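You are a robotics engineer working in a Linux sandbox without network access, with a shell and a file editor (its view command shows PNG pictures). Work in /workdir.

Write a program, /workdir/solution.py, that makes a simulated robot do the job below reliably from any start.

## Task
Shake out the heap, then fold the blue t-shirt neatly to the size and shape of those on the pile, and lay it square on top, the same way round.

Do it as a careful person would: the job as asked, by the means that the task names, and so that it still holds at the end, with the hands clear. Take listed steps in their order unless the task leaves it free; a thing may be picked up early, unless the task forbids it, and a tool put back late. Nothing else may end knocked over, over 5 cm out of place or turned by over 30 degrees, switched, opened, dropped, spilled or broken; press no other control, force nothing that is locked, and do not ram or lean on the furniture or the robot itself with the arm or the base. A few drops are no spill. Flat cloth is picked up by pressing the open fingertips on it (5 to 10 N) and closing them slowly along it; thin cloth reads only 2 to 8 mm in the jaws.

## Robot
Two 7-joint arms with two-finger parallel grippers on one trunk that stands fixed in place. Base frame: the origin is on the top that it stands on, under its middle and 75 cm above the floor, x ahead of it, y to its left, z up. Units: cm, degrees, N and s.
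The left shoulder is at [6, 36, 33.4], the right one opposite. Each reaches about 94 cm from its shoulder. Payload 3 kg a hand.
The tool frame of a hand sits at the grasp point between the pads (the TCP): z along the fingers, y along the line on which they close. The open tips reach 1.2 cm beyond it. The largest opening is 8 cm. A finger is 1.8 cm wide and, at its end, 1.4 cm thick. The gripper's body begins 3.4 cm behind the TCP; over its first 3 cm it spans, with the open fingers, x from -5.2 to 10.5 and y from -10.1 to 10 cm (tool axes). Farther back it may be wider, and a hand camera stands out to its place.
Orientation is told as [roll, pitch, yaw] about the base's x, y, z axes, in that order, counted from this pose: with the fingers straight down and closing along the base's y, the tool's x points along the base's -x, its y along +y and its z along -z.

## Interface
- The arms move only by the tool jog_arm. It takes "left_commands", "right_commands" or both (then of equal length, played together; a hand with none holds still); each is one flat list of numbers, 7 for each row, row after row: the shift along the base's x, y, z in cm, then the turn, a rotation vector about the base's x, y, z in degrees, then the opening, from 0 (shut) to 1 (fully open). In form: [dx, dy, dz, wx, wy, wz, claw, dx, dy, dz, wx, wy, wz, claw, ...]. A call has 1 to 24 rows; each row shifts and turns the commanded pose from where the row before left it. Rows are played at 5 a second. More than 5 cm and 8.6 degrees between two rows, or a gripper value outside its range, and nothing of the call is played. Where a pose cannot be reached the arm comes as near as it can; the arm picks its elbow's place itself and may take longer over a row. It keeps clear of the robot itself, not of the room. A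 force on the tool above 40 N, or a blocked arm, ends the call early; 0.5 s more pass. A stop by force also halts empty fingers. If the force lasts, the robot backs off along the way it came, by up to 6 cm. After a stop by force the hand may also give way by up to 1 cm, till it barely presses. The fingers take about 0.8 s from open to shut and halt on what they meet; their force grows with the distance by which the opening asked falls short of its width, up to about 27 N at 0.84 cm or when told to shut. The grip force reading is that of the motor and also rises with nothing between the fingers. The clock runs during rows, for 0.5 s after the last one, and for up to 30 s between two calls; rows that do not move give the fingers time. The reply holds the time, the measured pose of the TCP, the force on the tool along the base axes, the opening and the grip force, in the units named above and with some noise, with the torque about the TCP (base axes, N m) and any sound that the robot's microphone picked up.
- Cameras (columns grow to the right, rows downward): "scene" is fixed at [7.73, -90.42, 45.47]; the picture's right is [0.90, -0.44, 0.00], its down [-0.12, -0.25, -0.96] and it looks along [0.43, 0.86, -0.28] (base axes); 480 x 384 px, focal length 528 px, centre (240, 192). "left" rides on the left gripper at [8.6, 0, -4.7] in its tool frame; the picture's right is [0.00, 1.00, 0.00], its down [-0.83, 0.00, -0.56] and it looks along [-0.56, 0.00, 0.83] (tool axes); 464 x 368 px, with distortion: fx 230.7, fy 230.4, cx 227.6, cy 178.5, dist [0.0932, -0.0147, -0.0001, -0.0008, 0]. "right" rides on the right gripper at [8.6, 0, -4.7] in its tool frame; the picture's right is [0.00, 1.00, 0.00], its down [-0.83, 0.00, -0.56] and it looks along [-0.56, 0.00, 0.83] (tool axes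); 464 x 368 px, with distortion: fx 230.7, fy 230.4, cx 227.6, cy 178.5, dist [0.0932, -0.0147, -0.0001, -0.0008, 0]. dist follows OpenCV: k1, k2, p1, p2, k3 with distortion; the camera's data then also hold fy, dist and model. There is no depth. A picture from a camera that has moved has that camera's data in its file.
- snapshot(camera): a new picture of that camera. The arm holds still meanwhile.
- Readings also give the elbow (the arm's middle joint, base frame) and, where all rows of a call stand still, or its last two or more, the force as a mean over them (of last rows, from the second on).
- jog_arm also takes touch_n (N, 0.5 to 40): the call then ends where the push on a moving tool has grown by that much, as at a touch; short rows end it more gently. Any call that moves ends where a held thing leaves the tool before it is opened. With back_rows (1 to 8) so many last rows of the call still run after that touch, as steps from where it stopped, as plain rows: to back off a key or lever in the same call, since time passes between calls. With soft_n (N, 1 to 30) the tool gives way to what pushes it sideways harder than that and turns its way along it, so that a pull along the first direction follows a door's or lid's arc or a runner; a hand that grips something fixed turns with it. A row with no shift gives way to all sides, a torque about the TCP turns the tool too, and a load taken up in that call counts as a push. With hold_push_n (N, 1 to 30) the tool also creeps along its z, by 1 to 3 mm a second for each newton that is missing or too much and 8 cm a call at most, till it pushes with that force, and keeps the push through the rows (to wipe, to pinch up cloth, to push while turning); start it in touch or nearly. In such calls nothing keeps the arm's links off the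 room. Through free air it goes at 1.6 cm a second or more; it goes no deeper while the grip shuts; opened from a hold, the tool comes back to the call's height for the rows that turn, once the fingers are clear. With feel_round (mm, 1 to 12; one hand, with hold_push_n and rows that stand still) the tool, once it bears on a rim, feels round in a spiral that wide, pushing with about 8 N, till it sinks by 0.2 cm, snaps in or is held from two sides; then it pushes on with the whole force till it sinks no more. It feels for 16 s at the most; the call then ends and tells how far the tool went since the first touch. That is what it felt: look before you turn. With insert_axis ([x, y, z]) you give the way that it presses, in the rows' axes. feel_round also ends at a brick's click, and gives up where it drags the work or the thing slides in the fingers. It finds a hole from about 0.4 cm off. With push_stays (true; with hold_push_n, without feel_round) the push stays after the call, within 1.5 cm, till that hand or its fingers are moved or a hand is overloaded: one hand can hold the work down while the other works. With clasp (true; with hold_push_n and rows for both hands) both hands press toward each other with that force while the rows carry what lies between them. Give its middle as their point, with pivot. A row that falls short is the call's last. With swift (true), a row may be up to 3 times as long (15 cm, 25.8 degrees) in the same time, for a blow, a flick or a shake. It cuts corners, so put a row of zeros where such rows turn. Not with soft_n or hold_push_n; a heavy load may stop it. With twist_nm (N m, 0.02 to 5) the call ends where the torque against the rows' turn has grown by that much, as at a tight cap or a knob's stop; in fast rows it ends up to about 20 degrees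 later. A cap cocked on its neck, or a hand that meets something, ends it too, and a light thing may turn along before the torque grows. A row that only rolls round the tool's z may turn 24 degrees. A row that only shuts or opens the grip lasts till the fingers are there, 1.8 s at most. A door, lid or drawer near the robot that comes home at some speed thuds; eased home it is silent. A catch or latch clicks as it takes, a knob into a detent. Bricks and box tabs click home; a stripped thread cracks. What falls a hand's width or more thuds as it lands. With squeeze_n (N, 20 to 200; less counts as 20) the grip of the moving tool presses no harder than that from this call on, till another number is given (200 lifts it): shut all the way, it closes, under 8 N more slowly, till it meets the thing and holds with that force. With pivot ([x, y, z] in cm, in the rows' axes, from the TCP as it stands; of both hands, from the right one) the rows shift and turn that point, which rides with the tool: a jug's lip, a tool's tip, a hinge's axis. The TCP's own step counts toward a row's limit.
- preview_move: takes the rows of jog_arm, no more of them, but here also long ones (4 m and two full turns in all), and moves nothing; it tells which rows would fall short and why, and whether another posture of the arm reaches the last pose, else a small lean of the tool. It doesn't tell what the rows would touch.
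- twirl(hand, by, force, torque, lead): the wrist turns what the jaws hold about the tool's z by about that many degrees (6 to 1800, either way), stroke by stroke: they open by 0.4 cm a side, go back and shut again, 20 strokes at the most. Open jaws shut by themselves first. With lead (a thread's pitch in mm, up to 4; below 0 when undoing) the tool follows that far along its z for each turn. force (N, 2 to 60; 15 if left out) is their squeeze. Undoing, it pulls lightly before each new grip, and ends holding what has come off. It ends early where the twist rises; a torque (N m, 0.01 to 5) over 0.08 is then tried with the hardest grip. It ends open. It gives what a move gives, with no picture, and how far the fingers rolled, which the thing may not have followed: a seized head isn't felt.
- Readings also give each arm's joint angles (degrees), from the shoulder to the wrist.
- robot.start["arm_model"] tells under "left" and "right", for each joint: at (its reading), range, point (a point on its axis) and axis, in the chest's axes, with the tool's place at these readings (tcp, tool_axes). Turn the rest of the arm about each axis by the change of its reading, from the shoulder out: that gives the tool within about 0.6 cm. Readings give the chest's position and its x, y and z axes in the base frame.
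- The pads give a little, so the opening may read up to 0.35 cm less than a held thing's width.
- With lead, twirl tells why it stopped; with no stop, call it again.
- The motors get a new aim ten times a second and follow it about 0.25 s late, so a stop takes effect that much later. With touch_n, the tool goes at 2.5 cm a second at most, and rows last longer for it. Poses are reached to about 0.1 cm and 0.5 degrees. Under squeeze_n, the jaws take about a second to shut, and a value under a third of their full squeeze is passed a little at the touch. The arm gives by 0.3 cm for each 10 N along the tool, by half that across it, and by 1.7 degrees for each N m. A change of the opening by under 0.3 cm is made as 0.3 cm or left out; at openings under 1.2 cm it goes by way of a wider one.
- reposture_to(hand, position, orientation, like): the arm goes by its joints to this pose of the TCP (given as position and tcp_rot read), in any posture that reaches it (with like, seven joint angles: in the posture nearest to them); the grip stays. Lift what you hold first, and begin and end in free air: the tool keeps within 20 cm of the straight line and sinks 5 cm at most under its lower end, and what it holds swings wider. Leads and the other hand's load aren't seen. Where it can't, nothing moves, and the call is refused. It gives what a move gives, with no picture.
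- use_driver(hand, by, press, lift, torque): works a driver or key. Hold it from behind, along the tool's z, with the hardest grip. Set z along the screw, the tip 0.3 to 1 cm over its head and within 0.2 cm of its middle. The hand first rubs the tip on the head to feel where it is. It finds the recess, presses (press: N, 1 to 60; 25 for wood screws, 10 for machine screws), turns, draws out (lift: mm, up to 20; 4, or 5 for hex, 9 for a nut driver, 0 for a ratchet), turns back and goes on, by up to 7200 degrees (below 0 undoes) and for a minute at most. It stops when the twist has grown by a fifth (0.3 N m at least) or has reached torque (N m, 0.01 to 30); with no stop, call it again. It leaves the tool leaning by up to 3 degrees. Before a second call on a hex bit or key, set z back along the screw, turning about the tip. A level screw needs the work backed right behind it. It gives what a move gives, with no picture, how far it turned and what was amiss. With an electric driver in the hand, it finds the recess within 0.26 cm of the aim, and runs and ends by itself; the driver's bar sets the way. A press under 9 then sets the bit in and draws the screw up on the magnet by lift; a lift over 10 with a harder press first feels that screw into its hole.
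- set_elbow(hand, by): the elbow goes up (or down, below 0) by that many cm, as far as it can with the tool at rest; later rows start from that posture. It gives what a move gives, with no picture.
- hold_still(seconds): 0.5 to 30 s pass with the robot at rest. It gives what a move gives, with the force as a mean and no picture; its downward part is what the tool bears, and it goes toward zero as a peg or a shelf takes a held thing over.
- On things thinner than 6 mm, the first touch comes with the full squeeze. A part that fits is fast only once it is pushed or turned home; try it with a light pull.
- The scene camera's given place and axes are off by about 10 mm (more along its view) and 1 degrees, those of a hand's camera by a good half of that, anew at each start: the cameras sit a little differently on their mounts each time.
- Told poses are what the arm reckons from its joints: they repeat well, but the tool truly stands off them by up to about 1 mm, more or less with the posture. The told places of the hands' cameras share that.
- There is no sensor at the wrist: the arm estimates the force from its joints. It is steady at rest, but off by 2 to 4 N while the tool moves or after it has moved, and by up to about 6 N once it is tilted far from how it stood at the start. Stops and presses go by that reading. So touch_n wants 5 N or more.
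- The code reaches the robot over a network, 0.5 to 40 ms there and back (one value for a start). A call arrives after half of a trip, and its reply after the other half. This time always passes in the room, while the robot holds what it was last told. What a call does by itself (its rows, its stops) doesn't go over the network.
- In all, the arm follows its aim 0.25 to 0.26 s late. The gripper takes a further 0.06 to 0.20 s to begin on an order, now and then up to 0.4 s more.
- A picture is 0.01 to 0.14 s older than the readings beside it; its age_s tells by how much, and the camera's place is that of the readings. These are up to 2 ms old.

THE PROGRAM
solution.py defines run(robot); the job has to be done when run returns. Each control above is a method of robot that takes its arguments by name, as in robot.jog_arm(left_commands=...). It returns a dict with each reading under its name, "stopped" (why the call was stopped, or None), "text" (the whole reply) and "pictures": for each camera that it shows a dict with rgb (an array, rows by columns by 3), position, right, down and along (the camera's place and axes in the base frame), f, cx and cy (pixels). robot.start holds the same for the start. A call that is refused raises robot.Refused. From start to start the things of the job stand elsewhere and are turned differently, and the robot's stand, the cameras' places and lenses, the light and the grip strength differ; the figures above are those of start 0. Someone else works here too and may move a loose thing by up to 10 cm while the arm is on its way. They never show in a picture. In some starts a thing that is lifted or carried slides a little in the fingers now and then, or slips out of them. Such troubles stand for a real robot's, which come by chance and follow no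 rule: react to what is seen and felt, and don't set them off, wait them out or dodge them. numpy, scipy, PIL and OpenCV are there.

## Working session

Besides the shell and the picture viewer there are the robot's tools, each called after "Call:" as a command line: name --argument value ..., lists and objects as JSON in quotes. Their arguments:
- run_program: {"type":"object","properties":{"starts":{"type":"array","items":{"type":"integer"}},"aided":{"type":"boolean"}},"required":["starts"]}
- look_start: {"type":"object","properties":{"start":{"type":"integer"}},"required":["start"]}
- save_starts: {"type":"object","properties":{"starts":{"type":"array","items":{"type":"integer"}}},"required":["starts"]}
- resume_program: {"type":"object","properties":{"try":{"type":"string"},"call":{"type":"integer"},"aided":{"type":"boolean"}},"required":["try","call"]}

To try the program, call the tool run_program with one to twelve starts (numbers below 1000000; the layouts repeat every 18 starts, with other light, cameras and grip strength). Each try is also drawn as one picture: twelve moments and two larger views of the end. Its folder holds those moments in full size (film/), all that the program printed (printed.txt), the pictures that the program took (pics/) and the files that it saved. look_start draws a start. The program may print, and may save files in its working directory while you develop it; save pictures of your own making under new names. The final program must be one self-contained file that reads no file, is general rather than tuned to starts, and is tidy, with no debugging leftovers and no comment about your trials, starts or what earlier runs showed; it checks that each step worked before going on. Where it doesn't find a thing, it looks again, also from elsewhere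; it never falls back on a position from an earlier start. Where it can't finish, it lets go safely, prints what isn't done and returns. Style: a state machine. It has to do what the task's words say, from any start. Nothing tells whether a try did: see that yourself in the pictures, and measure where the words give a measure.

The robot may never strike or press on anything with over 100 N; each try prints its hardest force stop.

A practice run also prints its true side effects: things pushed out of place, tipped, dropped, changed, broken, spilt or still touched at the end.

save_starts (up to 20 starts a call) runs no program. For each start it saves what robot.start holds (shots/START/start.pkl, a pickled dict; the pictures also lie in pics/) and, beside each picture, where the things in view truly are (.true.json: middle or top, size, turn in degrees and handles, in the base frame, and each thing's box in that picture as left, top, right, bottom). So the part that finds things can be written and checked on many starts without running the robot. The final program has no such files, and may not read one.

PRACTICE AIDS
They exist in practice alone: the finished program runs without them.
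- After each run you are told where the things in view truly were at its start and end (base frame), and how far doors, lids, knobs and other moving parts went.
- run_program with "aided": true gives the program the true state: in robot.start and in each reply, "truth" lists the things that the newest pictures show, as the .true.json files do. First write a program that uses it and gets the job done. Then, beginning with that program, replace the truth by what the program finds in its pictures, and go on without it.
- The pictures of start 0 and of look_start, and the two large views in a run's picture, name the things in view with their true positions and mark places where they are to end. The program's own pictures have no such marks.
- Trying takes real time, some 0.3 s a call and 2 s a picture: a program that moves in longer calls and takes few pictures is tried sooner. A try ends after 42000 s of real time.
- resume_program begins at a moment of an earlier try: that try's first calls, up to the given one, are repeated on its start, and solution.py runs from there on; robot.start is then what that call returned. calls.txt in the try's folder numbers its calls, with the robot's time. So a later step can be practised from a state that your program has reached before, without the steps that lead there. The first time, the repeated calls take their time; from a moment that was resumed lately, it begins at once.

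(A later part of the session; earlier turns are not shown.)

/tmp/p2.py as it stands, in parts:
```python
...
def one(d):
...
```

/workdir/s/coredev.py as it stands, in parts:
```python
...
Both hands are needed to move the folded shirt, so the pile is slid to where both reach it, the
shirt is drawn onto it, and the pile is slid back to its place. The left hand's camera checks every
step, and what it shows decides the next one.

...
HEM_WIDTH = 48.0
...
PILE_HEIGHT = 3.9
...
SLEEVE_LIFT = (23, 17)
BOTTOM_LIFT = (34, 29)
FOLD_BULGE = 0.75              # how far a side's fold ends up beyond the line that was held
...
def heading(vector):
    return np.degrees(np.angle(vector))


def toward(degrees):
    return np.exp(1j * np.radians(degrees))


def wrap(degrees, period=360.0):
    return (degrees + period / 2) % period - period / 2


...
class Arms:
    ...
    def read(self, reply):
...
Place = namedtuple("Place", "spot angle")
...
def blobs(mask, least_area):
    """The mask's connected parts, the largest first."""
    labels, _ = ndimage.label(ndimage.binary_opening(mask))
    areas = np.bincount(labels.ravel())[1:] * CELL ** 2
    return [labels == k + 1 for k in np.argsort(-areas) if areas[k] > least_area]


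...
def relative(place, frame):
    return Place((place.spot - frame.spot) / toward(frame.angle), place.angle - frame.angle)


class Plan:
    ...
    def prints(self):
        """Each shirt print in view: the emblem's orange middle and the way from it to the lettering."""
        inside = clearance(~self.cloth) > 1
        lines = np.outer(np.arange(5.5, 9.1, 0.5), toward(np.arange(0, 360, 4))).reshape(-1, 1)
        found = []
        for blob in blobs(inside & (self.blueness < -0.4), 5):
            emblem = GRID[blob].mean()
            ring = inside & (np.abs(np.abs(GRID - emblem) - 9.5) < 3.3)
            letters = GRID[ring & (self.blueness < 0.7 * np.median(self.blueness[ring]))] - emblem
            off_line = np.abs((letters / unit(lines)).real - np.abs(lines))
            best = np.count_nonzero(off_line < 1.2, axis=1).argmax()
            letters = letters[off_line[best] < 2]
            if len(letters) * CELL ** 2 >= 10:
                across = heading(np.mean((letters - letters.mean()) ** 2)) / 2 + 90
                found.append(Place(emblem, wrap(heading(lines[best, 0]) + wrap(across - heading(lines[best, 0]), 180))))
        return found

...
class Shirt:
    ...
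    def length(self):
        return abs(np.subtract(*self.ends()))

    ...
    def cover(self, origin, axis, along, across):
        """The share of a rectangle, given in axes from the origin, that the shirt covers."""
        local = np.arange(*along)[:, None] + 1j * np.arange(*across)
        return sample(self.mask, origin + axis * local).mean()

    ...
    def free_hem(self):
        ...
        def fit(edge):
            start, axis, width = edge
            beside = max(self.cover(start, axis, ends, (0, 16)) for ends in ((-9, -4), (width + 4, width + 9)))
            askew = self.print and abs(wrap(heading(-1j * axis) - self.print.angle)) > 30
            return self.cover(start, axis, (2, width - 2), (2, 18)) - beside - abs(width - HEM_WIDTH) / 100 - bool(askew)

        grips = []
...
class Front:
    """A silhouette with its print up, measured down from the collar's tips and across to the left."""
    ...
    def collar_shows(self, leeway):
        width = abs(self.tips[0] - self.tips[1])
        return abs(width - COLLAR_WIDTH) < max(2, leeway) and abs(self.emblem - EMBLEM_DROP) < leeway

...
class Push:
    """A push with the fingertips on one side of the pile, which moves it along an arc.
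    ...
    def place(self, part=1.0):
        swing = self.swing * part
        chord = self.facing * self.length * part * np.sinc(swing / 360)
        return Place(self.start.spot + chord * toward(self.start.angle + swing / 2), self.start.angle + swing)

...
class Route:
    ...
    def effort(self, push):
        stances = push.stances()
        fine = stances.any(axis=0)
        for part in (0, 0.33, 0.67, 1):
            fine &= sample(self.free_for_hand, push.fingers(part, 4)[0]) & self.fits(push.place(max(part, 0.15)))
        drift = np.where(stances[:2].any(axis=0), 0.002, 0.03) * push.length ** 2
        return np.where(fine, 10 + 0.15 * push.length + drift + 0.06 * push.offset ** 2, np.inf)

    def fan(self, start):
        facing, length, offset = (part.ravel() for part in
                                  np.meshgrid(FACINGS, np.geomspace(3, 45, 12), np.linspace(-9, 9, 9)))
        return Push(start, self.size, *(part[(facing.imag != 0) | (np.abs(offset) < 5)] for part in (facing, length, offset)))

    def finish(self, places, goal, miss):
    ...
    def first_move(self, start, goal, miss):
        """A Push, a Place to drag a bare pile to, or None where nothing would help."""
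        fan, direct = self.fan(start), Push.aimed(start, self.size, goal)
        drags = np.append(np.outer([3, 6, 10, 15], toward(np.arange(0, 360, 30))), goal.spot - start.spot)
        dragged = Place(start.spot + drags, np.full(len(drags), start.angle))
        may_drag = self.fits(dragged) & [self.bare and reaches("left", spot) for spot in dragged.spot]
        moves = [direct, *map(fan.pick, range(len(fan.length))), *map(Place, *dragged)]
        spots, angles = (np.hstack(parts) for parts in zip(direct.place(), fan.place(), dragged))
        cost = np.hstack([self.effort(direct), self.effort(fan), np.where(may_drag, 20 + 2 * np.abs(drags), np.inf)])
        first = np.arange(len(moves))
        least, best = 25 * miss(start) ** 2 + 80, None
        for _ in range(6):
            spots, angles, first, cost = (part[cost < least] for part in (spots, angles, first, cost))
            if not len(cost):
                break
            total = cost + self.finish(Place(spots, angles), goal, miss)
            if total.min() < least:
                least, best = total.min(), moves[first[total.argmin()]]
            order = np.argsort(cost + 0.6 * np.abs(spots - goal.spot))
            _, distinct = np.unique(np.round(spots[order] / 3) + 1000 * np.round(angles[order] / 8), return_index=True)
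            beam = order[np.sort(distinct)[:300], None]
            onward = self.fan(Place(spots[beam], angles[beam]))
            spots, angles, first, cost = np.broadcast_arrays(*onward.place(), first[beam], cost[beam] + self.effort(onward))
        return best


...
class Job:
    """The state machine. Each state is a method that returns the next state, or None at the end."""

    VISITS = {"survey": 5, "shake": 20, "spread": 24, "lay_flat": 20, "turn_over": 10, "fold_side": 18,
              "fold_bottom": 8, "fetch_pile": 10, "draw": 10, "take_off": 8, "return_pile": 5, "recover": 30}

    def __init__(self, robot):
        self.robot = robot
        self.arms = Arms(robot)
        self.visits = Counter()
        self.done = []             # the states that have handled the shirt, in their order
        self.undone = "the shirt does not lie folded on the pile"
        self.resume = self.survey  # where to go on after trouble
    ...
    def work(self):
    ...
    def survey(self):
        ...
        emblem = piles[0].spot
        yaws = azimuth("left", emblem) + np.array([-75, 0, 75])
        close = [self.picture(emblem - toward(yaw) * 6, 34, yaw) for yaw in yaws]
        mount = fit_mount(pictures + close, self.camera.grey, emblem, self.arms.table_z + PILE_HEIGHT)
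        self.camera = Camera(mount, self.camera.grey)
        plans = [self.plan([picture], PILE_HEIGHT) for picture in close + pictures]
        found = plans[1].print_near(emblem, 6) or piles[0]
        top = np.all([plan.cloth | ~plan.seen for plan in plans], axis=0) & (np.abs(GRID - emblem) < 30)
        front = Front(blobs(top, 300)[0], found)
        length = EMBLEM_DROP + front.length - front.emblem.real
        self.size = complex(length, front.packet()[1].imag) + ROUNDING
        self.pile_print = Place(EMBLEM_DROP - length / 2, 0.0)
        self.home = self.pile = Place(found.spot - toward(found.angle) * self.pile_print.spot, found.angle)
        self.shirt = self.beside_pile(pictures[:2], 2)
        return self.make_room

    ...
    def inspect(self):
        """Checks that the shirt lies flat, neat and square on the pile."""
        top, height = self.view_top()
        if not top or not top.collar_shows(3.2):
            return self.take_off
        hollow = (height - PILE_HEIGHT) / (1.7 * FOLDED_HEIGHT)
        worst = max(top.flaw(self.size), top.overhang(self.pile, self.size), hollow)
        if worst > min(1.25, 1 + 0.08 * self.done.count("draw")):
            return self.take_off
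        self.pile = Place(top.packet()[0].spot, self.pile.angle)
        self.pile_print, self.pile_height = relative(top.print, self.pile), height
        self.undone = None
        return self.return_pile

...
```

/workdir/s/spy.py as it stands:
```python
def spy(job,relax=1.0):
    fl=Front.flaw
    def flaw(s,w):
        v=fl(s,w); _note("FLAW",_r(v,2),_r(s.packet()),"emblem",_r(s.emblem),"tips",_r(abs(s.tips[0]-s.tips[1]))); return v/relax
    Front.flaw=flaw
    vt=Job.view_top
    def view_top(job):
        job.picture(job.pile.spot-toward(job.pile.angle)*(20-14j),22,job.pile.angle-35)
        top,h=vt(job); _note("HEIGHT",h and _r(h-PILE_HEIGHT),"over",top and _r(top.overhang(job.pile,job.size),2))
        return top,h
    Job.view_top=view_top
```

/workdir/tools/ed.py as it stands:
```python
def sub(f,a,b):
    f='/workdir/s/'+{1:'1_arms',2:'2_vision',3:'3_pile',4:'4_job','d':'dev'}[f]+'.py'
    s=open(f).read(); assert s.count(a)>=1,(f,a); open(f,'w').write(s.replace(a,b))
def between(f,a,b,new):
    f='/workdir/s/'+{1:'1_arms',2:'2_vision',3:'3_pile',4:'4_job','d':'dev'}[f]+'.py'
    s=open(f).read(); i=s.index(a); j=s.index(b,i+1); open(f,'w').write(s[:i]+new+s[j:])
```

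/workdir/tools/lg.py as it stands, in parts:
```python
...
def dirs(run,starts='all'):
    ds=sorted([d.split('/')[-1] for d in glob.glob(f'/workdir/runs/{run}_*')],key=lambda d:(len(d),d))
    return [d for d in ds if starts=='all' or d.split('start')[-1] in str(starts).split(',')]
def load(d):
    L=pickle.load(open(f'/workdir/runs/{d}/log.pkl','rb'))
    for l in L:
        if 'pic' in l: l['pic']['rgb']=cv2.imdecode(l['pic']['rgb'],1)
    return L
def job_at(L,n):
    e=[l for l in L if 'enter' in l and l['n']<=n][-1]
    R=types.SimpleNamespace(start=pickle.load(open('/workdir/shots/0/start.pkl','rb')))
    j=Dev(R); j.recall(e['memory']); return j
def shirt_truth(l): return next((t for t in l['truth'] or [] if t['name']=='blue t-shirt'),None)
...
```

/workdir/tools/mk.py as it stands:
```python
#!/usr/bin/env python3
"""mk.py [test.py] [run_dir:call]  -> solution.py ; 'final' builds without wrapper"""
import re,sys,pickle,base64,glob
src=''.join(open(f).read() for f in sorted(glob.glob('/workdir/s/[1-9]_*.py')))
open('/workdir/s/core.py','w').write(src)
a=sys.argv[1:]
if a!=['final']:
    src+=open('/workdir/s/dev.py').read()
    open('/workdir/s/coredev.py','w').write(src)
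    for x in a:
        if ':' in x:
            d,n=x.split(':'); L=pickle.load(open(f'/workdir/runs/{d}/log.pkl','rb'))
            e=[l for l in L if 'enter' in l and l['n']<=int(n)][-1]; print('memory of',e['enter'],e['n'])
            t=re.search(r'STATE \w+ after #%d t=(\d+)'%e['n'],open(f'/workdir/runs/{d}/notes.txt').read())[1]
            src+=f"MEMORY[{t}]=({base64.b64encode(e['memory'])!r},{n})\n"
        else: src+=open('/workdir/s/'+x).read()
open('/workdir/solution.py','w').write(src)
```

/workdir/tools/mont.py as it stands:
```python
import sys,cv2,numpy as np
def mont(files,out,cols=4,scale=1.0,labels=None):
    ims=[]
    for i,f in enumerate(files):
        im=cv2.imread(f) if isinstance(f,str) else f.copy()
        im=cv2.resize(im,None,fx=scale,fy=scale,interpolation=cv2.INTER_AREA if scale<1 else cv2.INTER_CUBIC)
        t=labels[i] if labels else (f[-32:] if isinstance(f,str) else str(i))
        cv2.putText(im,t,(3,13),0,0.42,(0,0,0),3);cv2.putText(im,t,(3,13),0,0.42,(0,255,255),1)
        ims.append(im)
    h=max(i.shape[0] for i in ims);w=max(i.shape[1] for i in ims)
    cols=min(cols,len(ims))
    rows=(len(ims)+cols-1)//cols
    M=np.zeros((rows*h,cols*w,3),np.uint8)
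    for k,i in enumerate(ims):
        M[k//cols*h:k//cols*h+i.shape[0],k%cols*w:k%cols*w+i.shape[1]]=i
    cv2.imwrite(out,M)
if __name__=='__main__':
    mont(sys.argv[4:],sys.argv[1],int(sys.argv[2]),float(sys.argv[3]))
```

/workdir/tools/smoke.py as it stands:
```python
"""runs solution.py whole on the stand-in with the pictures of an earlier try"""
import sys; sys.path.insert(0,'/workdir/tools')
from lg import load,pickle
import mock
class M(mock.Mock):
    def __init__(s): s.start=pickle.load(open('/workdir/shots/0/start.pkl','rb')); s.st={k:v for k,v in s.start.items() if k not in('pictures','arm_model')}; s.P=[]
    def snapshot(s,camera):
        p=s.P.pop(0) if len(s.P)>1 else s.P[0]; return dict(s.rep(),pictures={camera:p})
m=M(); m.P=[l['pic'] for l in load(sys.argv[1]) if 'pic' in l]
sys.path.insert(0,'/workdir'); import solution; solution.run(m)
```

View /workdir/view/a.png

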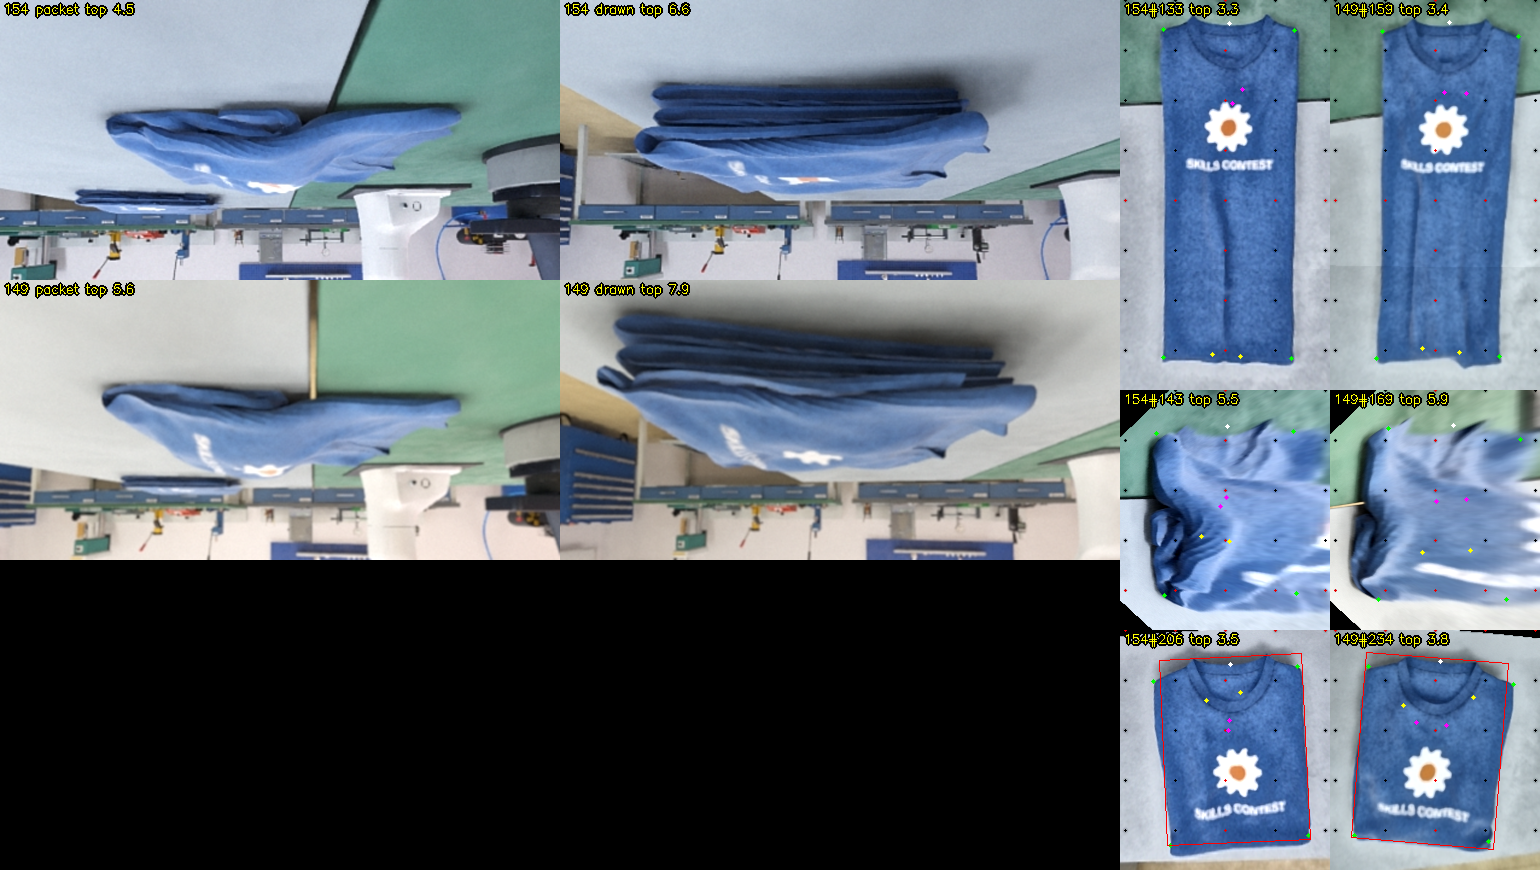

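```bash
cd /workdir && python3 - <<'E'
import sys; sys.path.insert(0,'tools')
from ed import *
sub(1,"BOTTOM_LIFT = (34, 29)","BOTTOM_LIFT = (33, 26)         # the hem stays on the table, which keeps the side folds shut")
sub(1,'''shirt is drawn onto it, and the pile is slid back to its place. The left hand's camera checks every
step, and what it shows decides the next one.''','''shirt is drawn onto it and patted down, and the pile is slid back to its place. The left hand's
camera checks every step, and what it shows decides the next one.''')
sub(2,'''            return self.cover(start, axis, (2, width - 2), (2, 18)) - beside - abs(width - HEM_WIDTH) / 100 - bool(askew)
''','''            body = self.cover(start, axis, (2, width - 2), (2, 18))
            return body - beside - abs(width - HEM_WIDTH) / 100 - bool(askew)
''')
sub(2,'''                across = heading(np.mean((letters - letters.mean()) ** 2)) / 2 + 90
                found.append(Place(emblem, wrap(heading(lines[best, 0]) + wrap(across - heading(lines[best, 0]), 180))))
''','''                across = 1j * np.sqrt(np.mean((letters - letters.mean()) ** 2))
                found.append(Place(emblem, heading(across * (letters.mean() / across).real)))
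''')
sub(3,'''        return Push(start, self.size, *(part[(facing.imag != 0) | (np.abs(offset) < 5)] for part in (facing, length, offset)))
''','''        on_side = (facing.imag != 0) | (np.abs(offset) < 5)
        return Push(start, self.size, facing[on_side], length[on_side], offset[on_side])
''')
sub(3,'''            spots, angles, first, cost = np.broadcast_arrays(*onward.place(), first[beam], cost[beam] + self.effort(onward))
''','''            spots, angles, first, cost = np.broadcast_arrays(*onward.place(), first[beam],
                                                             cost[beam] + self.effort(onward))
''')
sub(4,'''        front = Front(blobs(top, 300)[0], found)
''','''        pieces = blobs(top, 700)
        if not pieces:
            return self.survey
        front = Front(pieces[0], found)
''')
sub(4,"if not top or not top.collar_shows(3.2):","if not top or height < PILE_HEIGHT + 1 or not top.collar_shows(3.2):")
E
awk 'length>120{print FILENAME":"FNR}' s/[1-4]_*.py
cat > s/t2.py <<'E'
def main(job):
    spy(job,1.0)
    job.stop=lambda j,n:j.robot.t>900 and n in("shake","spread","turn_over") or j.robot.t>1300 or j.visits["recover"]>=12
    job.work()
E
python3 tools/mk.py spy.py t2.py && cd /tmp && python3 /workdir/tools/smoke.py 034_start157 && python3 /workdir/tools/smoke.py 034_start144 && python3 p2.py | tail -1
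```

```text
t=265 loosen shake spread spread lay_flat fold_side fold_side fold_bottom draw
EXCEPTION kages/numpy/_core/_methods.py", line 47, in _amin
    return umr_minimum(a, axis, None, out, keepdims, initial, where)
ValueError: zero-size array to reduction operation minimum which has no identity

t=290 loosen shake spread spread lay_flat fold_side fold_side fold_bottom draw
442 [1.14645856e-02 4.83712240e-01 3.61092961e+01]
/workdir/solution.py:1299: RuntimeWarning: invalid value encountered in scalar divide
  rise = ((prints[1].spot - prints[0].spot) / (slants[0] - slants[1])).real
```

Call:
run_program --starts '[167,168,169,171,172,174,176,178,163,164,165,166]' --aided true

```text
start 167: the program ran to its end; ended at 420 s after 266 calls; force stops 0; side effects: none; picture: runs/039_start167/film.png
truly, at the start (base frame, cm): blue t-shirt middle [49.3, -17.3, 4.9], its own corners (two of the hem, then the upper outer ends) [[58.1, -20.0, -0.3], [55.3, -18.6, -0.4], [57.4, -11.2, 2.1], [56.4, -12.1, -0.4]], the middle of its top edge [46.3, -16.7, 8.2], 10% lying open
truly, at the end (base frame, cm): blue t-shirt middle [66.2, 60.5, 4.6], its own corners (two of the hem, then the upper outer ends) [[54.0, 58.8, 3.8], [54.2, 68.1, 4.1], [57.4, 69.1, 4.4], [58.8, 56.8, 4.4]], the middle of its top edge [47.4, 59.6, 3.6], 30% lying open
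t=420 loosen shake spread spread lay_flat trouble fold_side fold_side fold_bottom draw

start 168: the program ran to its end; ended at 470 s after 282 calls; force stops 0; side effects: none; picture: runs/039_start168/film.png
truly, at the start (base frame, cm): blue t-shirt middle [41.2, -31.9, 5.2], its own corners (two of the hem, then the upper outer ends) [[48.5, -37.5, 0.0], [46.4, -35.2, -0.1], [50.9, -29.0, 2.4], [49.7, -29.5, -0.1]], the middle of its top edge [38.5, -30.3, 8.5], 10% lying open
truly, at the end (base frame, cm): blue t-shirt middle [75.5, 28.8, 4.9], its own corners (two of the hem, then the upper outer ends) [[62.1, 30.2, 4.3], [68.0, 39.6, 4.6], [70.8, 34.9, 5.3], [70.1, 31.8, 4.2]], the middle of its top edge [59.7, 40.1, 3.9], 31% lying open
t=470 loosen shake spread spread lay_flat spread lay_flat fold_side fold_side fold_bottom draw

start 169: the program ran to its end; ended at 484 s after 285 calls; force stops 0; side effects: none; picture: runs/039_start169/film.png
truly, at the start (base frame, cm): blue t-shirt middle [49.0, -18.4, 5.1], its own corners (two of the hem, then the upper outer ends) [[57.6, -21.6, -0.1], [54.9, -20.0, -0.1], [57.3, -12.8, 2.3], [56.3, -13.6, -0.1]], the middle of its top edge [45.9, -17.7, 8.5], 10% lying open
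truly, at the end (base frame, cm): blue t-shirt middle [64.5, 58.6, 4.9], its own corners (two of the hem, then the upper outer ends) [[51.4, 54.3, 4.2], [53.9, 63.5, 4.7], [58.2, 65.7, 4.6], [54.7, 52.1, 4.6]], the middle of its top edge [45.3, 60.9, 3.9], 31% lying open
t=484 loosen shake trouble spread spread lay_flat spread lay_flat fold_side fold_side fold_bottom draw

start 171: the program ran to its end; ended at 812 s after 428 calls; force stops 0; side effects: none; picture: runs/039_start171/film.png
truly, at the start (base frame, cm): blue t-shirt middle [36.6, -38.3, 3.5], its own corners (two of the hem, then the upper outer ends) [[45.9, -39.9, -0.4], [35.1, -39.9, -0.7], [47.6, -28.2, 0.3], [41.8, -45.9, -0.8]], the middle of its top edge [26.8, -32.4, -0.4], 12% lying open
truly, at the end (base frame, cm): blue t-shirt middle [82.6, 23.5, 4.4], its own corners (two of the hem, then the upper outer ends) [[71.9, 22.7, 5.0], [77.6, 33.2, 4.6], [81.5, 37.4, 5.3], [73.4, 26.7, 5.0]], the middle of its top edge [67.2, 34.4, 3.3], 30% lying open
t=812 trouble loosen shake trouble spread turn_over shake spread turn_over lay_flat shake shake spread spread trouble lay_flat turn_over lay_flat fold_side fold_side fold_bottom draw

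start 172: the program ran to its end; ended at 529 s after 306 calls; force stops 0; side effects: none; picture: runs/039_start172/film.png
truly, at the start (base frame, cm): blue t-shirt middle [46.4, -23.6, 4.4], its own corners (two of the hem, then the upper outer ends) [[54.8, -27.4, -0.8], [52.2, -25.6, -0.8], [55.1, -18.6, 1.6], [54.0, -19.3, -0.9]], the middle of its top edge [43.4, -22.7, 7.8], 10% lying open
truly, at the end (base frame, cm): blue t-shirt middle [71.0, 47.7, 4.2], its own corners (two of the hem, then the upper outer ends) [[59.5, 48.9, 4.1], [61.6, 53.9, 3.9], [66.3, 58.0, 4.0], [64.1, 44.1, 4.5]], the middle of its top edge [52.3, 51.6, 1.2], 29% lying open
t=528 loosen shake spread lay_flat shake spread spread lay_flat fold_side fold_side fold_bottom draw

start 174: the program ran to its end; ended at 458 s after 279 calls; force stops 0; side effects: none; picture: runs/039_start174/film.png
truly, at the start (base frame, cm): blue t-shirt middle [41.3, -27.6, 4.2], its own corners (two of the hem, then the upper outer ends) [[31.9, -27.3, 0.3], [42.6, -25.9, 0.0], [31.8, -39.2, 1.0], [35.2, -20.8, -0.1]], the middle of its top edge [51.8, -32.1, 0.3], 12% lying open
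truly, at the end (base frame, cm): blue t-shirt middle [85.0, 37.1, 5.1], its own corners (two of the hem, then the upper outer ends) [[75.1, 34.8, 4.4], [75.1, 41.6, 4.1], [77.2, 49.4, 5.4], [77.4, 32.6, 5.2]], the middle of its top edge [65.5, 40.1, 3.9], 30% lying open
t=458 loosen shake spread spread lay_flat fold_side fold_side fold_bottom draw

start 176: the program ran to its end; ended at 574 s after 323 calls; force stops 0; side effects: none; picture: runs/039_start176/film.png
truly, at the start (base frame, cm): blue t-shirt middle [51.2, -16.8, 5.2], its own corners (two of the hem, then the upper outer ends) [[60.0, -19.2, 0.0], [57.2, -17.9, 0.0], [59.0, -10.4, 2.4], [58.1, -11.4, -0.1]], the middle of its top edge [48.1, -16.3, 8.5], 10% lying open
truly, at the end (base frame, cm): blue t-shirt middle [65.0, 56.2, 5.0], its own corners (two of the hem, then the upper outer ends) [[56.7, 48.7, 4.7], [52.2, 60.4, 4.4], [54.9, 63.1, 4.6], [59.9, 49.1, 5.8]], the middle of its top edge [46.4, 51.0, 3.9], 30% lying open
t=574 loosen shake spread lay_flat shake spread lay_flat lay_flat turn_over lay_flat fold_side fold_side fold_bottom draw

start 178: the program ran to its end; ended at 1025 s after 566 calls; force stops 0; side effects: none; picture: runs/039_start178/film.png
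truly, at the start (base frame, cm): blue t-shirt middle [48.9, -17.1, 4.5], its own corners (two of the hem, then the upper outer ends) [[57.8, -19.5, -0.7], [55.0, -18.2, -0.7], [56.7, -10.7, 1.7], [55.8, -11.7, -0.7]], the middle of its top edge [45.8, -16.6, 7.9], 10% lying open
truly, at the end (base frame, cm): blue t-shirt middle [52.4, 57.7, 4.3], its own corners (two of the hem, then the upper outer ends) [[40.4, 57.0, 3.6], [39.1, 66.2, 3.8], [45.9, 58.9, 3.7], [44.3, 52.5, 4.0]], the middle of its top edge [34.6, 60.9, 3.2], 29% lying open; folded blue t-shirt middle [50.9, 58.3, 2.1], turned 81.0 degrees; folded blue t-shirt middle [50.7, 57.9, 0.1], turned 79.0 degrees
t=1025 loosen shake spread spread lay_flat fold_side fold_side shake spread lay_flat shake spread lay_flat shake spread lay_flat shake spread spread lay_flat spread lay_flat spread lay_flat spread lay_flat fold_side fold_side fold_bottom draw

start 163: the program ran to its end; ended at 930 s after 475 calls; force stops 0; side effects: none; picture: runs/039_start163/film.png
truly, at the start (base frame, cm): blue t-shirt middle [49.2, -16.3, 3.4], its own corners (two of the hem, then the upper outer ends) [[58.2, -13.4, -0.5], [48.6, -18.4, -0.8], [54.1, -2.2, 0.2], [57.3, -20.6, -0.9]], the middle of its top edge [37.8, -15.7, -0.5], 12% lying open
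truly, at the end (base frame, cm): blue t-shirt middle [40.9, -12.5, -0.1], its own corners (two of the hem, then the upper outer ends) [[76.6, -36.9, -0.8], [36.6, -36.2, 0.6], [40.9, 9.6, -0.9], [31.9, -30.9, 0.2]], the middle of its top edge [33.3, 7.3, 0.5], 46% lying open
t=929 loosen shake spread lay_flat fold_side fold_side fold_bottom loosen loosen shake spread spread spread trouble shake shake spread lay_flat trouble shake spread lay_flat spread lay_flat fold_side fold_side fold_bottom loosen loosen shake trouble shake spread spread

start 164: the program ran to its end; ended at 726 s after 413 calls; force stops 0; side effects: none; picture: runs/039_start164/film.png
truly, at the start (base frame, cm): blue t-shirt middle [69.5, -29.2, 4.0], its own corners (two of the hem, then the upper outer ends) [[61.9, -34.7, 0.1], [69.5, -27.0, -0.2], [69.1, -44.1, 0.8], [60.5, -27.6, -0.3]], the middle of its top edge [80.6, -26.3, 0.1], 12% lying open; folded blue t-shirt middle [59.7, 33.6, 2.6], turned 141.0 degrees; folded blue t-shirt middle [58.8, 34.3, 0.5], turned 139.0 degrees
truly, at the end (base frame, cm): blue t-shirt middle [60.8, 34.2, 4.8], its own corners (two of the hem, then the upper outer ends) [[60.0, 20.2, 4.2], [46.4, 29.1, 4.0], [51.2, 29.9, 4.1], [62.1, 24.4, 4.6]], the middle of its top edge [50.1, 19.3, 3.7], 31% lying open
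t=726 loosen loosen shake spread turn_over shake spread lay_flat shake spread spread lay_flat spread lay_flat fold_side fold_side fold_bottom draw

start 165: the program ran to its end; ended at 427 s after 269 calls; force stops 0; side effects: none; picture: runs/039_start165/film.png
truly, at the start (base frame, cm): blue t-shirt middle [53.1, -15.0, 3.9], its own corners (two of the hem, then the upper outer ends) [[62.0, -11.9, 0.0], [52.5, -17.1, -0.3], [57.7, -0.8, 0.7], [61.3, -19.1, -0.3]], the middle of its top edge [41.7, -14.6, 0.0], 12% lying open
truly, at the end (base frame, cm): blue t-shirt middle [54.7, 53.1, 4.8], its own corners (two of the hem, then the upper outer ends) [[42.7, 47.9, 4.1], [42.3, 53.0, 4.3], [45.8, 58.0, 5.4], [49.5, 47.1, 4.4]], the middle of its top edge [37.5, 48.2, 3.6], 28% lying open; folded blue t-shirt middle [52.6, 52.6, 2.5], turned 105.0 degrees; folded blue t-shirt middle [51.9, 52.9, 0.5], turned 103.0 degrees
truly, parts that move: returns mailer right lid wing turns from 90 (shut) to 0 (open) degrees: 0 at the start, 0 to 0 on the way, 0 at the end; returns mailer lid turns from 90 (shut) to 0 (open) degrees: -0 at the start, -0 to -0 on the way, -0 at the end; returns mailer back wall turns from 90 (shut) to 0 (open) degrees: -0 at the start, -0 to -0 on the way, -0 at the end
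t=427 loosen shake spread spread lay_flat fold_side fold_side fold_bottom draw

start 166: the program ran to its end; ended at 593 s after 329 calls; force stops 0; side effects: none; picture: runs/039_start166/film.png
truly, at the start (base frame, cm): blue t-shirt middle [50.7, -16.8, 4.5], its own corners (two of the hem, then the upper outer ends) [[59.6, -19.4, -0.7], [56.8, -18.0, -0.7], [58.7, -10.6, 1.7], [57.8, -11.5, -0.8]], the middle of its top edge [47.7, -16.3, 7.9], 10% lying open
truly, at the end (base frame, cm): blue t-shirt middle [58.1, 53.4, 4.2], its own corners (two of the hem, then the upper outer ends) [[48.8, 43.9, 4.0], [46.9, 49.3, 3.8], [49.7, 55.0, 4.0], [53.2, 43.3, 4.0]], the middle of its top edge [41.2, 46.3, 3.2], 30% lying open; folded blue t-shirt middle [56.9, 53.1, 2.1], turned 114.0 degrees
t=592 loosen shake spread spread lay_flat spread lay_flat lay_flat spread lay_flat fold_side fold_side fold_bottom draw
```

```bash
cd /tmp; python3 /workdir/tools/insp.py 039; python3 /workdir/tools/folds.py 039 all 0.2
```

```text
039164 flaw 0.95 h 3.3 size (37.4,28.6) ext [-19.9,18.5,-15.7,15.1] print [(2.1,-0.4),0.4] packet [[(-0.5,-0.0),1.8],(37.6,29.5),0.8] | TRUE pileerr [(0.2,0.0),-0.2] ext [-18.0,17.7,-15.1,14.4] neck (-18.0,-0.9) top 3.6
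039165 flaw 0.44 h 2.1 size (37.3,28.5) ext [-17.4,19.7,-14.8,13.9] print [(4.2,-0.1),2.3] packet [[(1.2,-0.4),1.0],(36.7,27.9),0.7] | TRUE pileerr [(0.4,-0.0),-0.7] ext [-15.6,18.9,-14.9,13.3] neck (-15.6,-0.5) top 3.3
039166 flaw 1.02 h 2.7 size (37.1,28.6) ext [-18.3,19.2,-14.5,15.6] print [(3.5,0.6),0.8] packet [[(0.4,0.0),-0.5],(37.3,28.3),1.5] | TRUE pileerr [(0.2,-0.0),-0.3] ext [-17.2,18.1,-13.4,15.7] neck (-17.2,0.3) top 3.7
039167 flaw 0.82 h 3.0 size (37.2,28.3) ext [-18.0,19.9,-15.5,13.7] print [(4.0,-1.5),4.9] packet [[(0.9,-0.6),2.2],(37.0,28.4),1.2] | TRUE pileerr [(0.4,-0.3),-0.7] ext [-16.9,18.9,-15.6,13.6] neck (-16.9,-2.5) top 3.2
039168 flaw 0.63 h 3.7 size (37.6,29.1) ext [-19.2,19.8,-14.4,16.2] print [(3.0,0.9),-1.5] packet [[(0.3,0.2),-2.2],(38.2,28.5),0.9] | TRUE pileerr [(-0.1,-0.0),-1.0] ext [-17.2,19.2,-13.4,15.3] neck (-17.2,2.1) top 3.5
039169 flaw 0.70 h 2.3 size (37.3,29.0) ext [-18.7,20.4,-14.3,15.3] print [(3.3,1.0),-0.6] packet [[(0.5,0.3),-1.8],(38.2,28.8),0.5] | TRUE pileerr [(0.0,0.0),-0.5] ext [-17.2,19.5,-13.0,15.4] neck (-17.2,1.0) top 3.5
039171 flaw 0.90 h 2.5 size (37.5,28.8) ext [-18.8,19.6,-15.7,14.5] print [(1.9,0.7),-0.9] packet [[(0.2,-0.3),1.8],(37.6,28.4),1.4] | TRUE pileerr [(0.2,0.1),-1.3] ext [-17.2,18.6,-13.8,13.5] neck (-17.2,0.5) top 4.6
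039172 flaw 0.52 h 2.9 size (37.6,29.0) ext [-17.8,20.6,-15.1,14.7] print [(3.0,0.0),2.5] packet [[(1.6,0.0),-2.1],(37.9,28.5),0.6] | TRUE pileerr [(-0.8,1.0),-3.5] ext [-16.0,19.9,-15.2,14.0] neck (-16.0,-2.2) top 3.9
039174 flaw 0.58 h 3.1 size (37.3,28.6) ext [-19.0,19.1,-14.6,14.8] print [(2.9,0.7),-0.2] packet [[(-0.0,0.1),-0.4],(37.9,28.0),0.8] | TRUE pileerr [(0.2,-0.1),-0.8] ext [-18.5,17.8,-13.1,14.5] neck (-18.5,1.2) top 3.6
039176 flaw 0.48 h 2.3 size (37.1,28.6) ext [-18.5,20.0,-15.3,14.0] print [(1.5,-0.4),-0.2] packet [[(0.8,-0.4),1.8],(37.3,28.2),0.7] | TRUE pileerr [(0.5,-0.1),-0.5] ext [-17.7,18.9,-15.4,13.5] neck (-17.7,-1.3) top 3.6
039178 flaw 0.61 h 2.5 size (36.5,27.9) ext [-16.4,19.5,-14.8,14.0] print [(4.3,-0.8),-1.5] packet [[(1.7,-0.0),0.4],(35.8,27.7),0.9] | TRUE pileerr [(1.3,-0.3),-0.2] ext [-16.5,17.8,-14.2,14.1] neck (-16.5,-0.0) top 3.6
```

View /workdir/view/a.png

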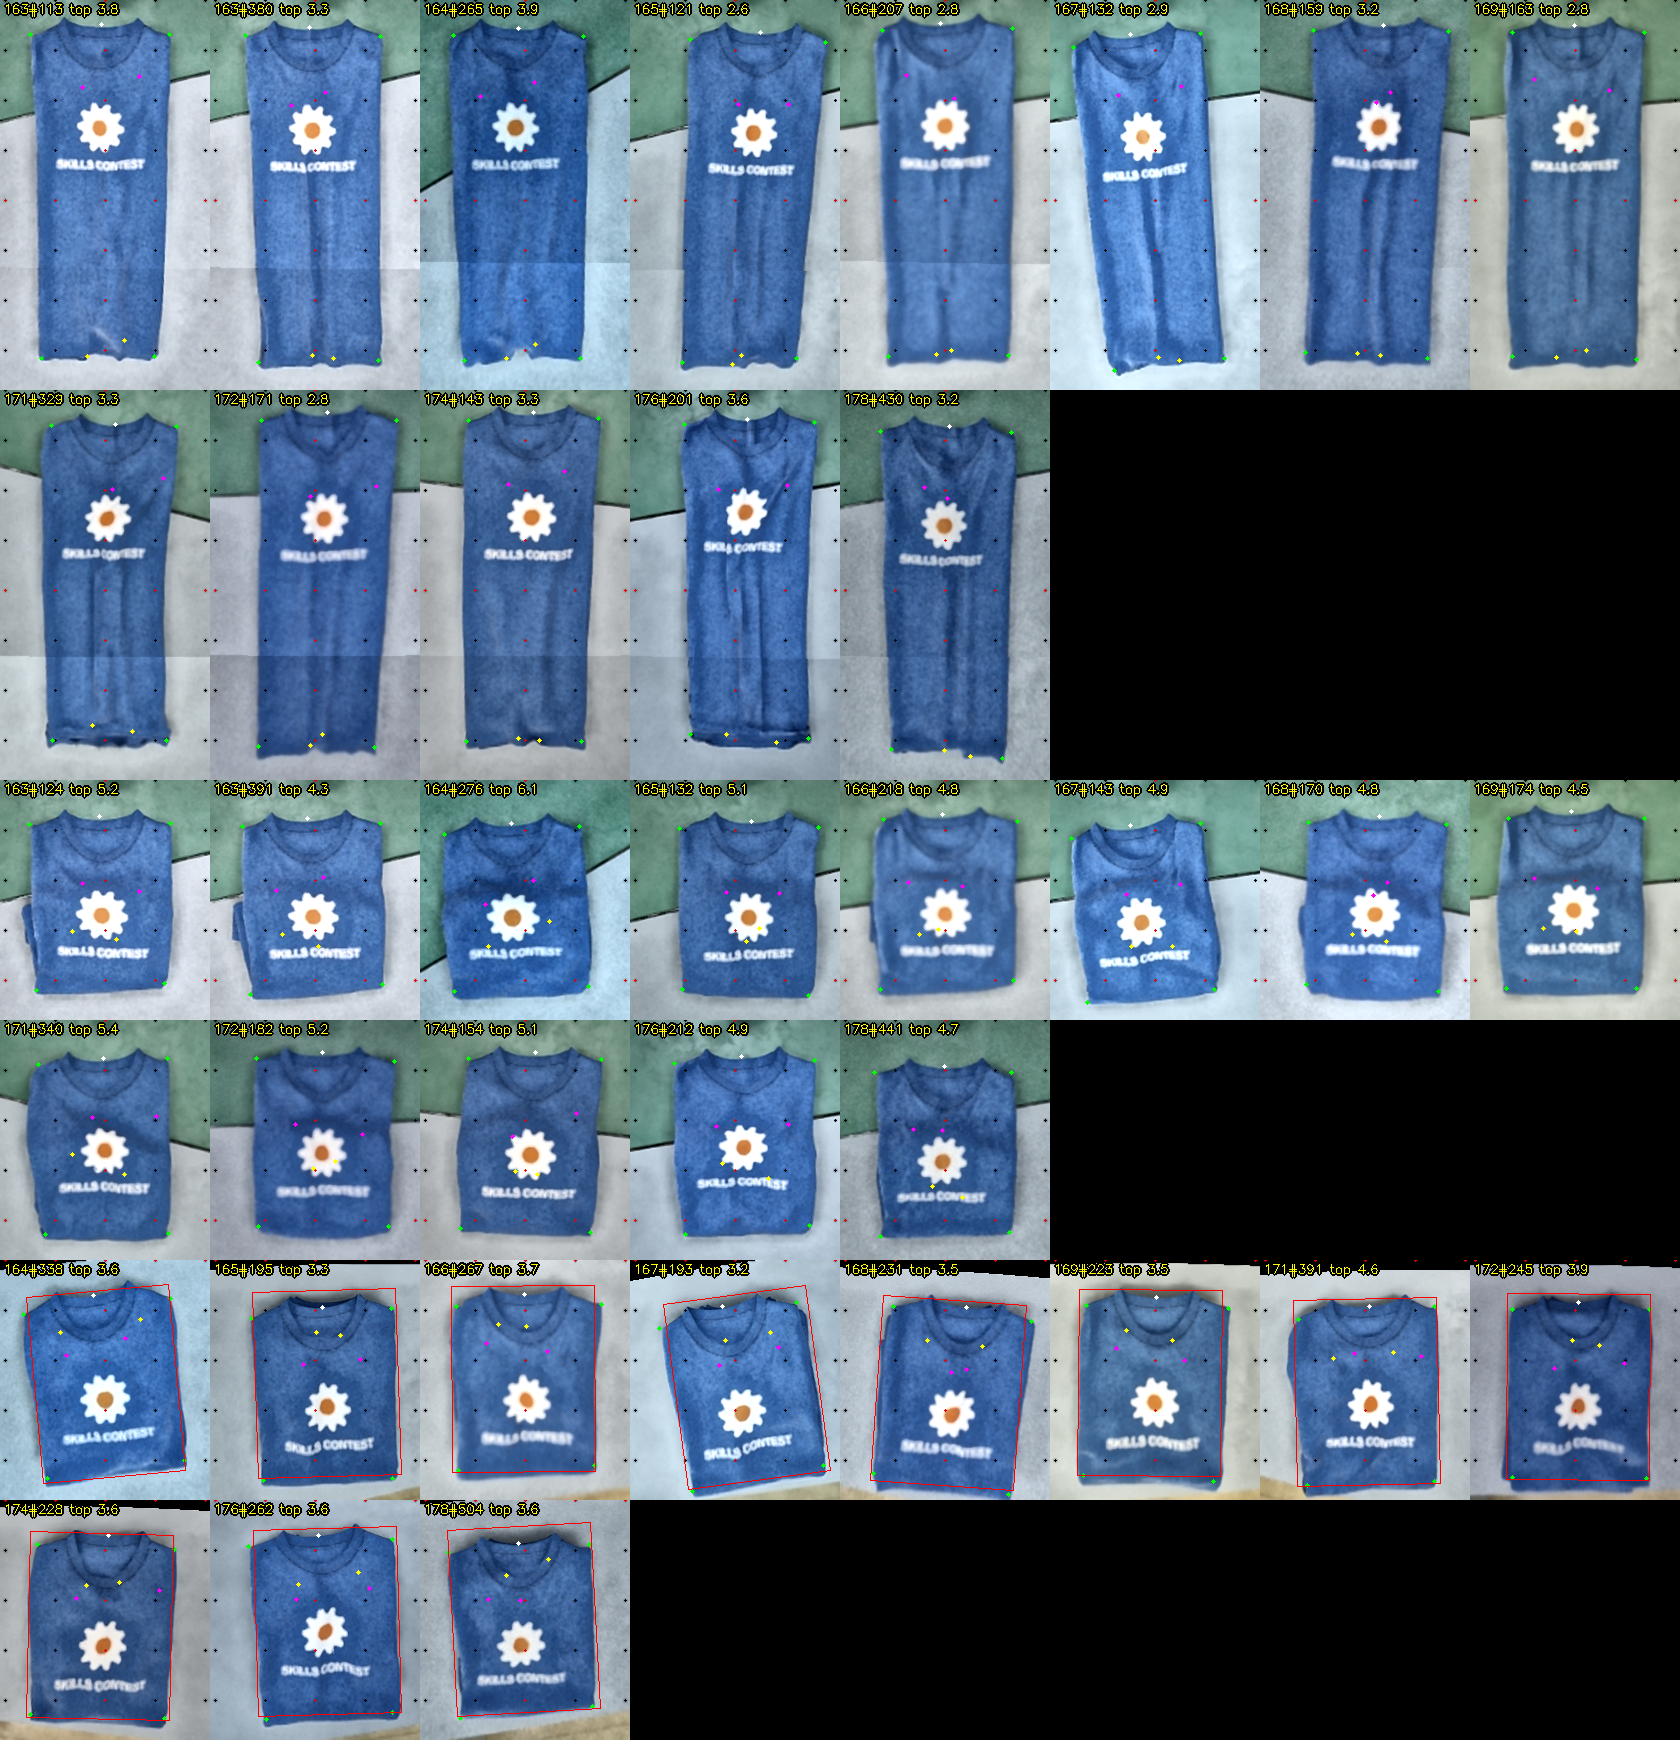

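```bash
cd /tmp; cat > /workdir/tools/ends2.py <<'E'
import sys; sys.path.insert(0,'/workdir/tools')
from lg import *
import re
ims=[];labs=[]
for d in dirs(sys.argv[1],sys.argv[2] if len(sys.argv)>2 else 'all'):
    L=load(d); A=[l for l in L if 'pic' in l][-3:]
    if A[0]['state']!='return_pile': continue
    t=shirt_truth(A[1]); sl=[t for p in A for t in p['truth'] or [] if t['name'].startswith('folded')]
    N=open(f'/workdir/runs/{d}/notes.txt').read()
    s=''
    if sl:
        sl=max(sl,key=lambda t:t['centre'][2]); c=complex(*sl['centre'][:2]); ax=toward(sl['yaw']-90); j=job_at(L,9999)
        C=np.array([(complex(*p[:2])-c)/ax for p in t['corners']+[t['neck']]])
        s='offhome %s ext %s neck %s z %.1f top %.1f'%(rr(relative(Place(c,sl['yaw']-90),j.home)),rr([C.real.min(),C.real.max(),C.imag.min(),C.imag.max()]),rr(C[4]),t['neck'][2]-j.arms.table_z-3.9,t['top_z']-j.arms.table_z-3.9)
    R=N.split('STATE return_pile',1)[1]
    print(d[-3:],s.replace(', ',','),re.findall(r'FLAW (\S+)',N)[-1],'pushes',R.count('PUSH'),'stops',R.count('STOP'))
    for p in (A[0],A[2]): ims.append(p['pic']['rgb'][:260,20:440,::-1].copy()); labs.append(d[-3:])
mont(ims,'/workdir/view/a.png',4,1,labs)
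E
python3 /workdir/tools/ends2.py 039
```

```text
164 offhome [(0.9,-0.2),0.0] ext [-18.0,17.7,-15.2,14.3] neck (-18.0,-1.0) z 0.1 top 3.6 0.91 pushes 5 stops 0
165 offhome [(0.1,-0.6),3.0] ext [-15.7,18.9,-14.9,13.3] neck (-15.7,-0.3) z 0.1 top 3.3 0.53 pushes 5 stops 0
166 offhome [(0.1,-0.7),-0.9] ext [-17.1,18.2,-13.6,15.6] neck (-17.1,0.2) z 0.2 top 3.6 0.85 pushes 4 stops 0
167 offhome [(-0.5,-0.3),-1.8] ext [-16.9,18.9,-15.3,13.5] neck (-16.9,-2.5) z 0.1 top 3.2 0.67 pushes 5 stops 0
168 offhome [(1.4,-0.5),-3.5] ext [-17.2,19.3,-13.6,15.5] neck (-17.2,2.3) z 0.1 top 3.5 0.83 pushes 3 stops 0
169 offhome [(0.3,-0.6),-1.0] ext [-17.2,19.5,-13.0,15.4] neck (-17.2,1.0) z 0.2 top 3.5 0.67 pushes 4 stops 0
171 offhome [(1.9,-0.5),-4.8] ext [-17.3,18.9,-13.9,13.5] neck (-17.3,0.3) z 0.2 top 4.7 0.88 pushes 2 stops 0
172 offhome [(-1.1,-0.7),-5.7] ext [-16.6,19.4,-14.0,15.9] neck (-16.6,-0.9) z -1.8 top 3.9 0.65 pushes 4 stops 0
174 offhome [(0.9,-0.6),-2.6] ext [-18.5,17.8,-13.0,14.2] neck (-18.5,1.3) z 0.1 top 3.6 0.6 pushes 3 stops 0
176 offhome [(0.0,-0.7),0.1] ext [-17.7,18.8,-15.4,13.6] neck (-17.7,-1.2) z 0.1 top 3.6 0.51 pushes 4 stops 0
178 offhome [(0.1,0.1),-3.6] ext [-16.5,17.8,-14.3,14.1] neck (-16.5,0.0) z 0.1 top 3.5 0.6 pushes 4 stops 0
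```

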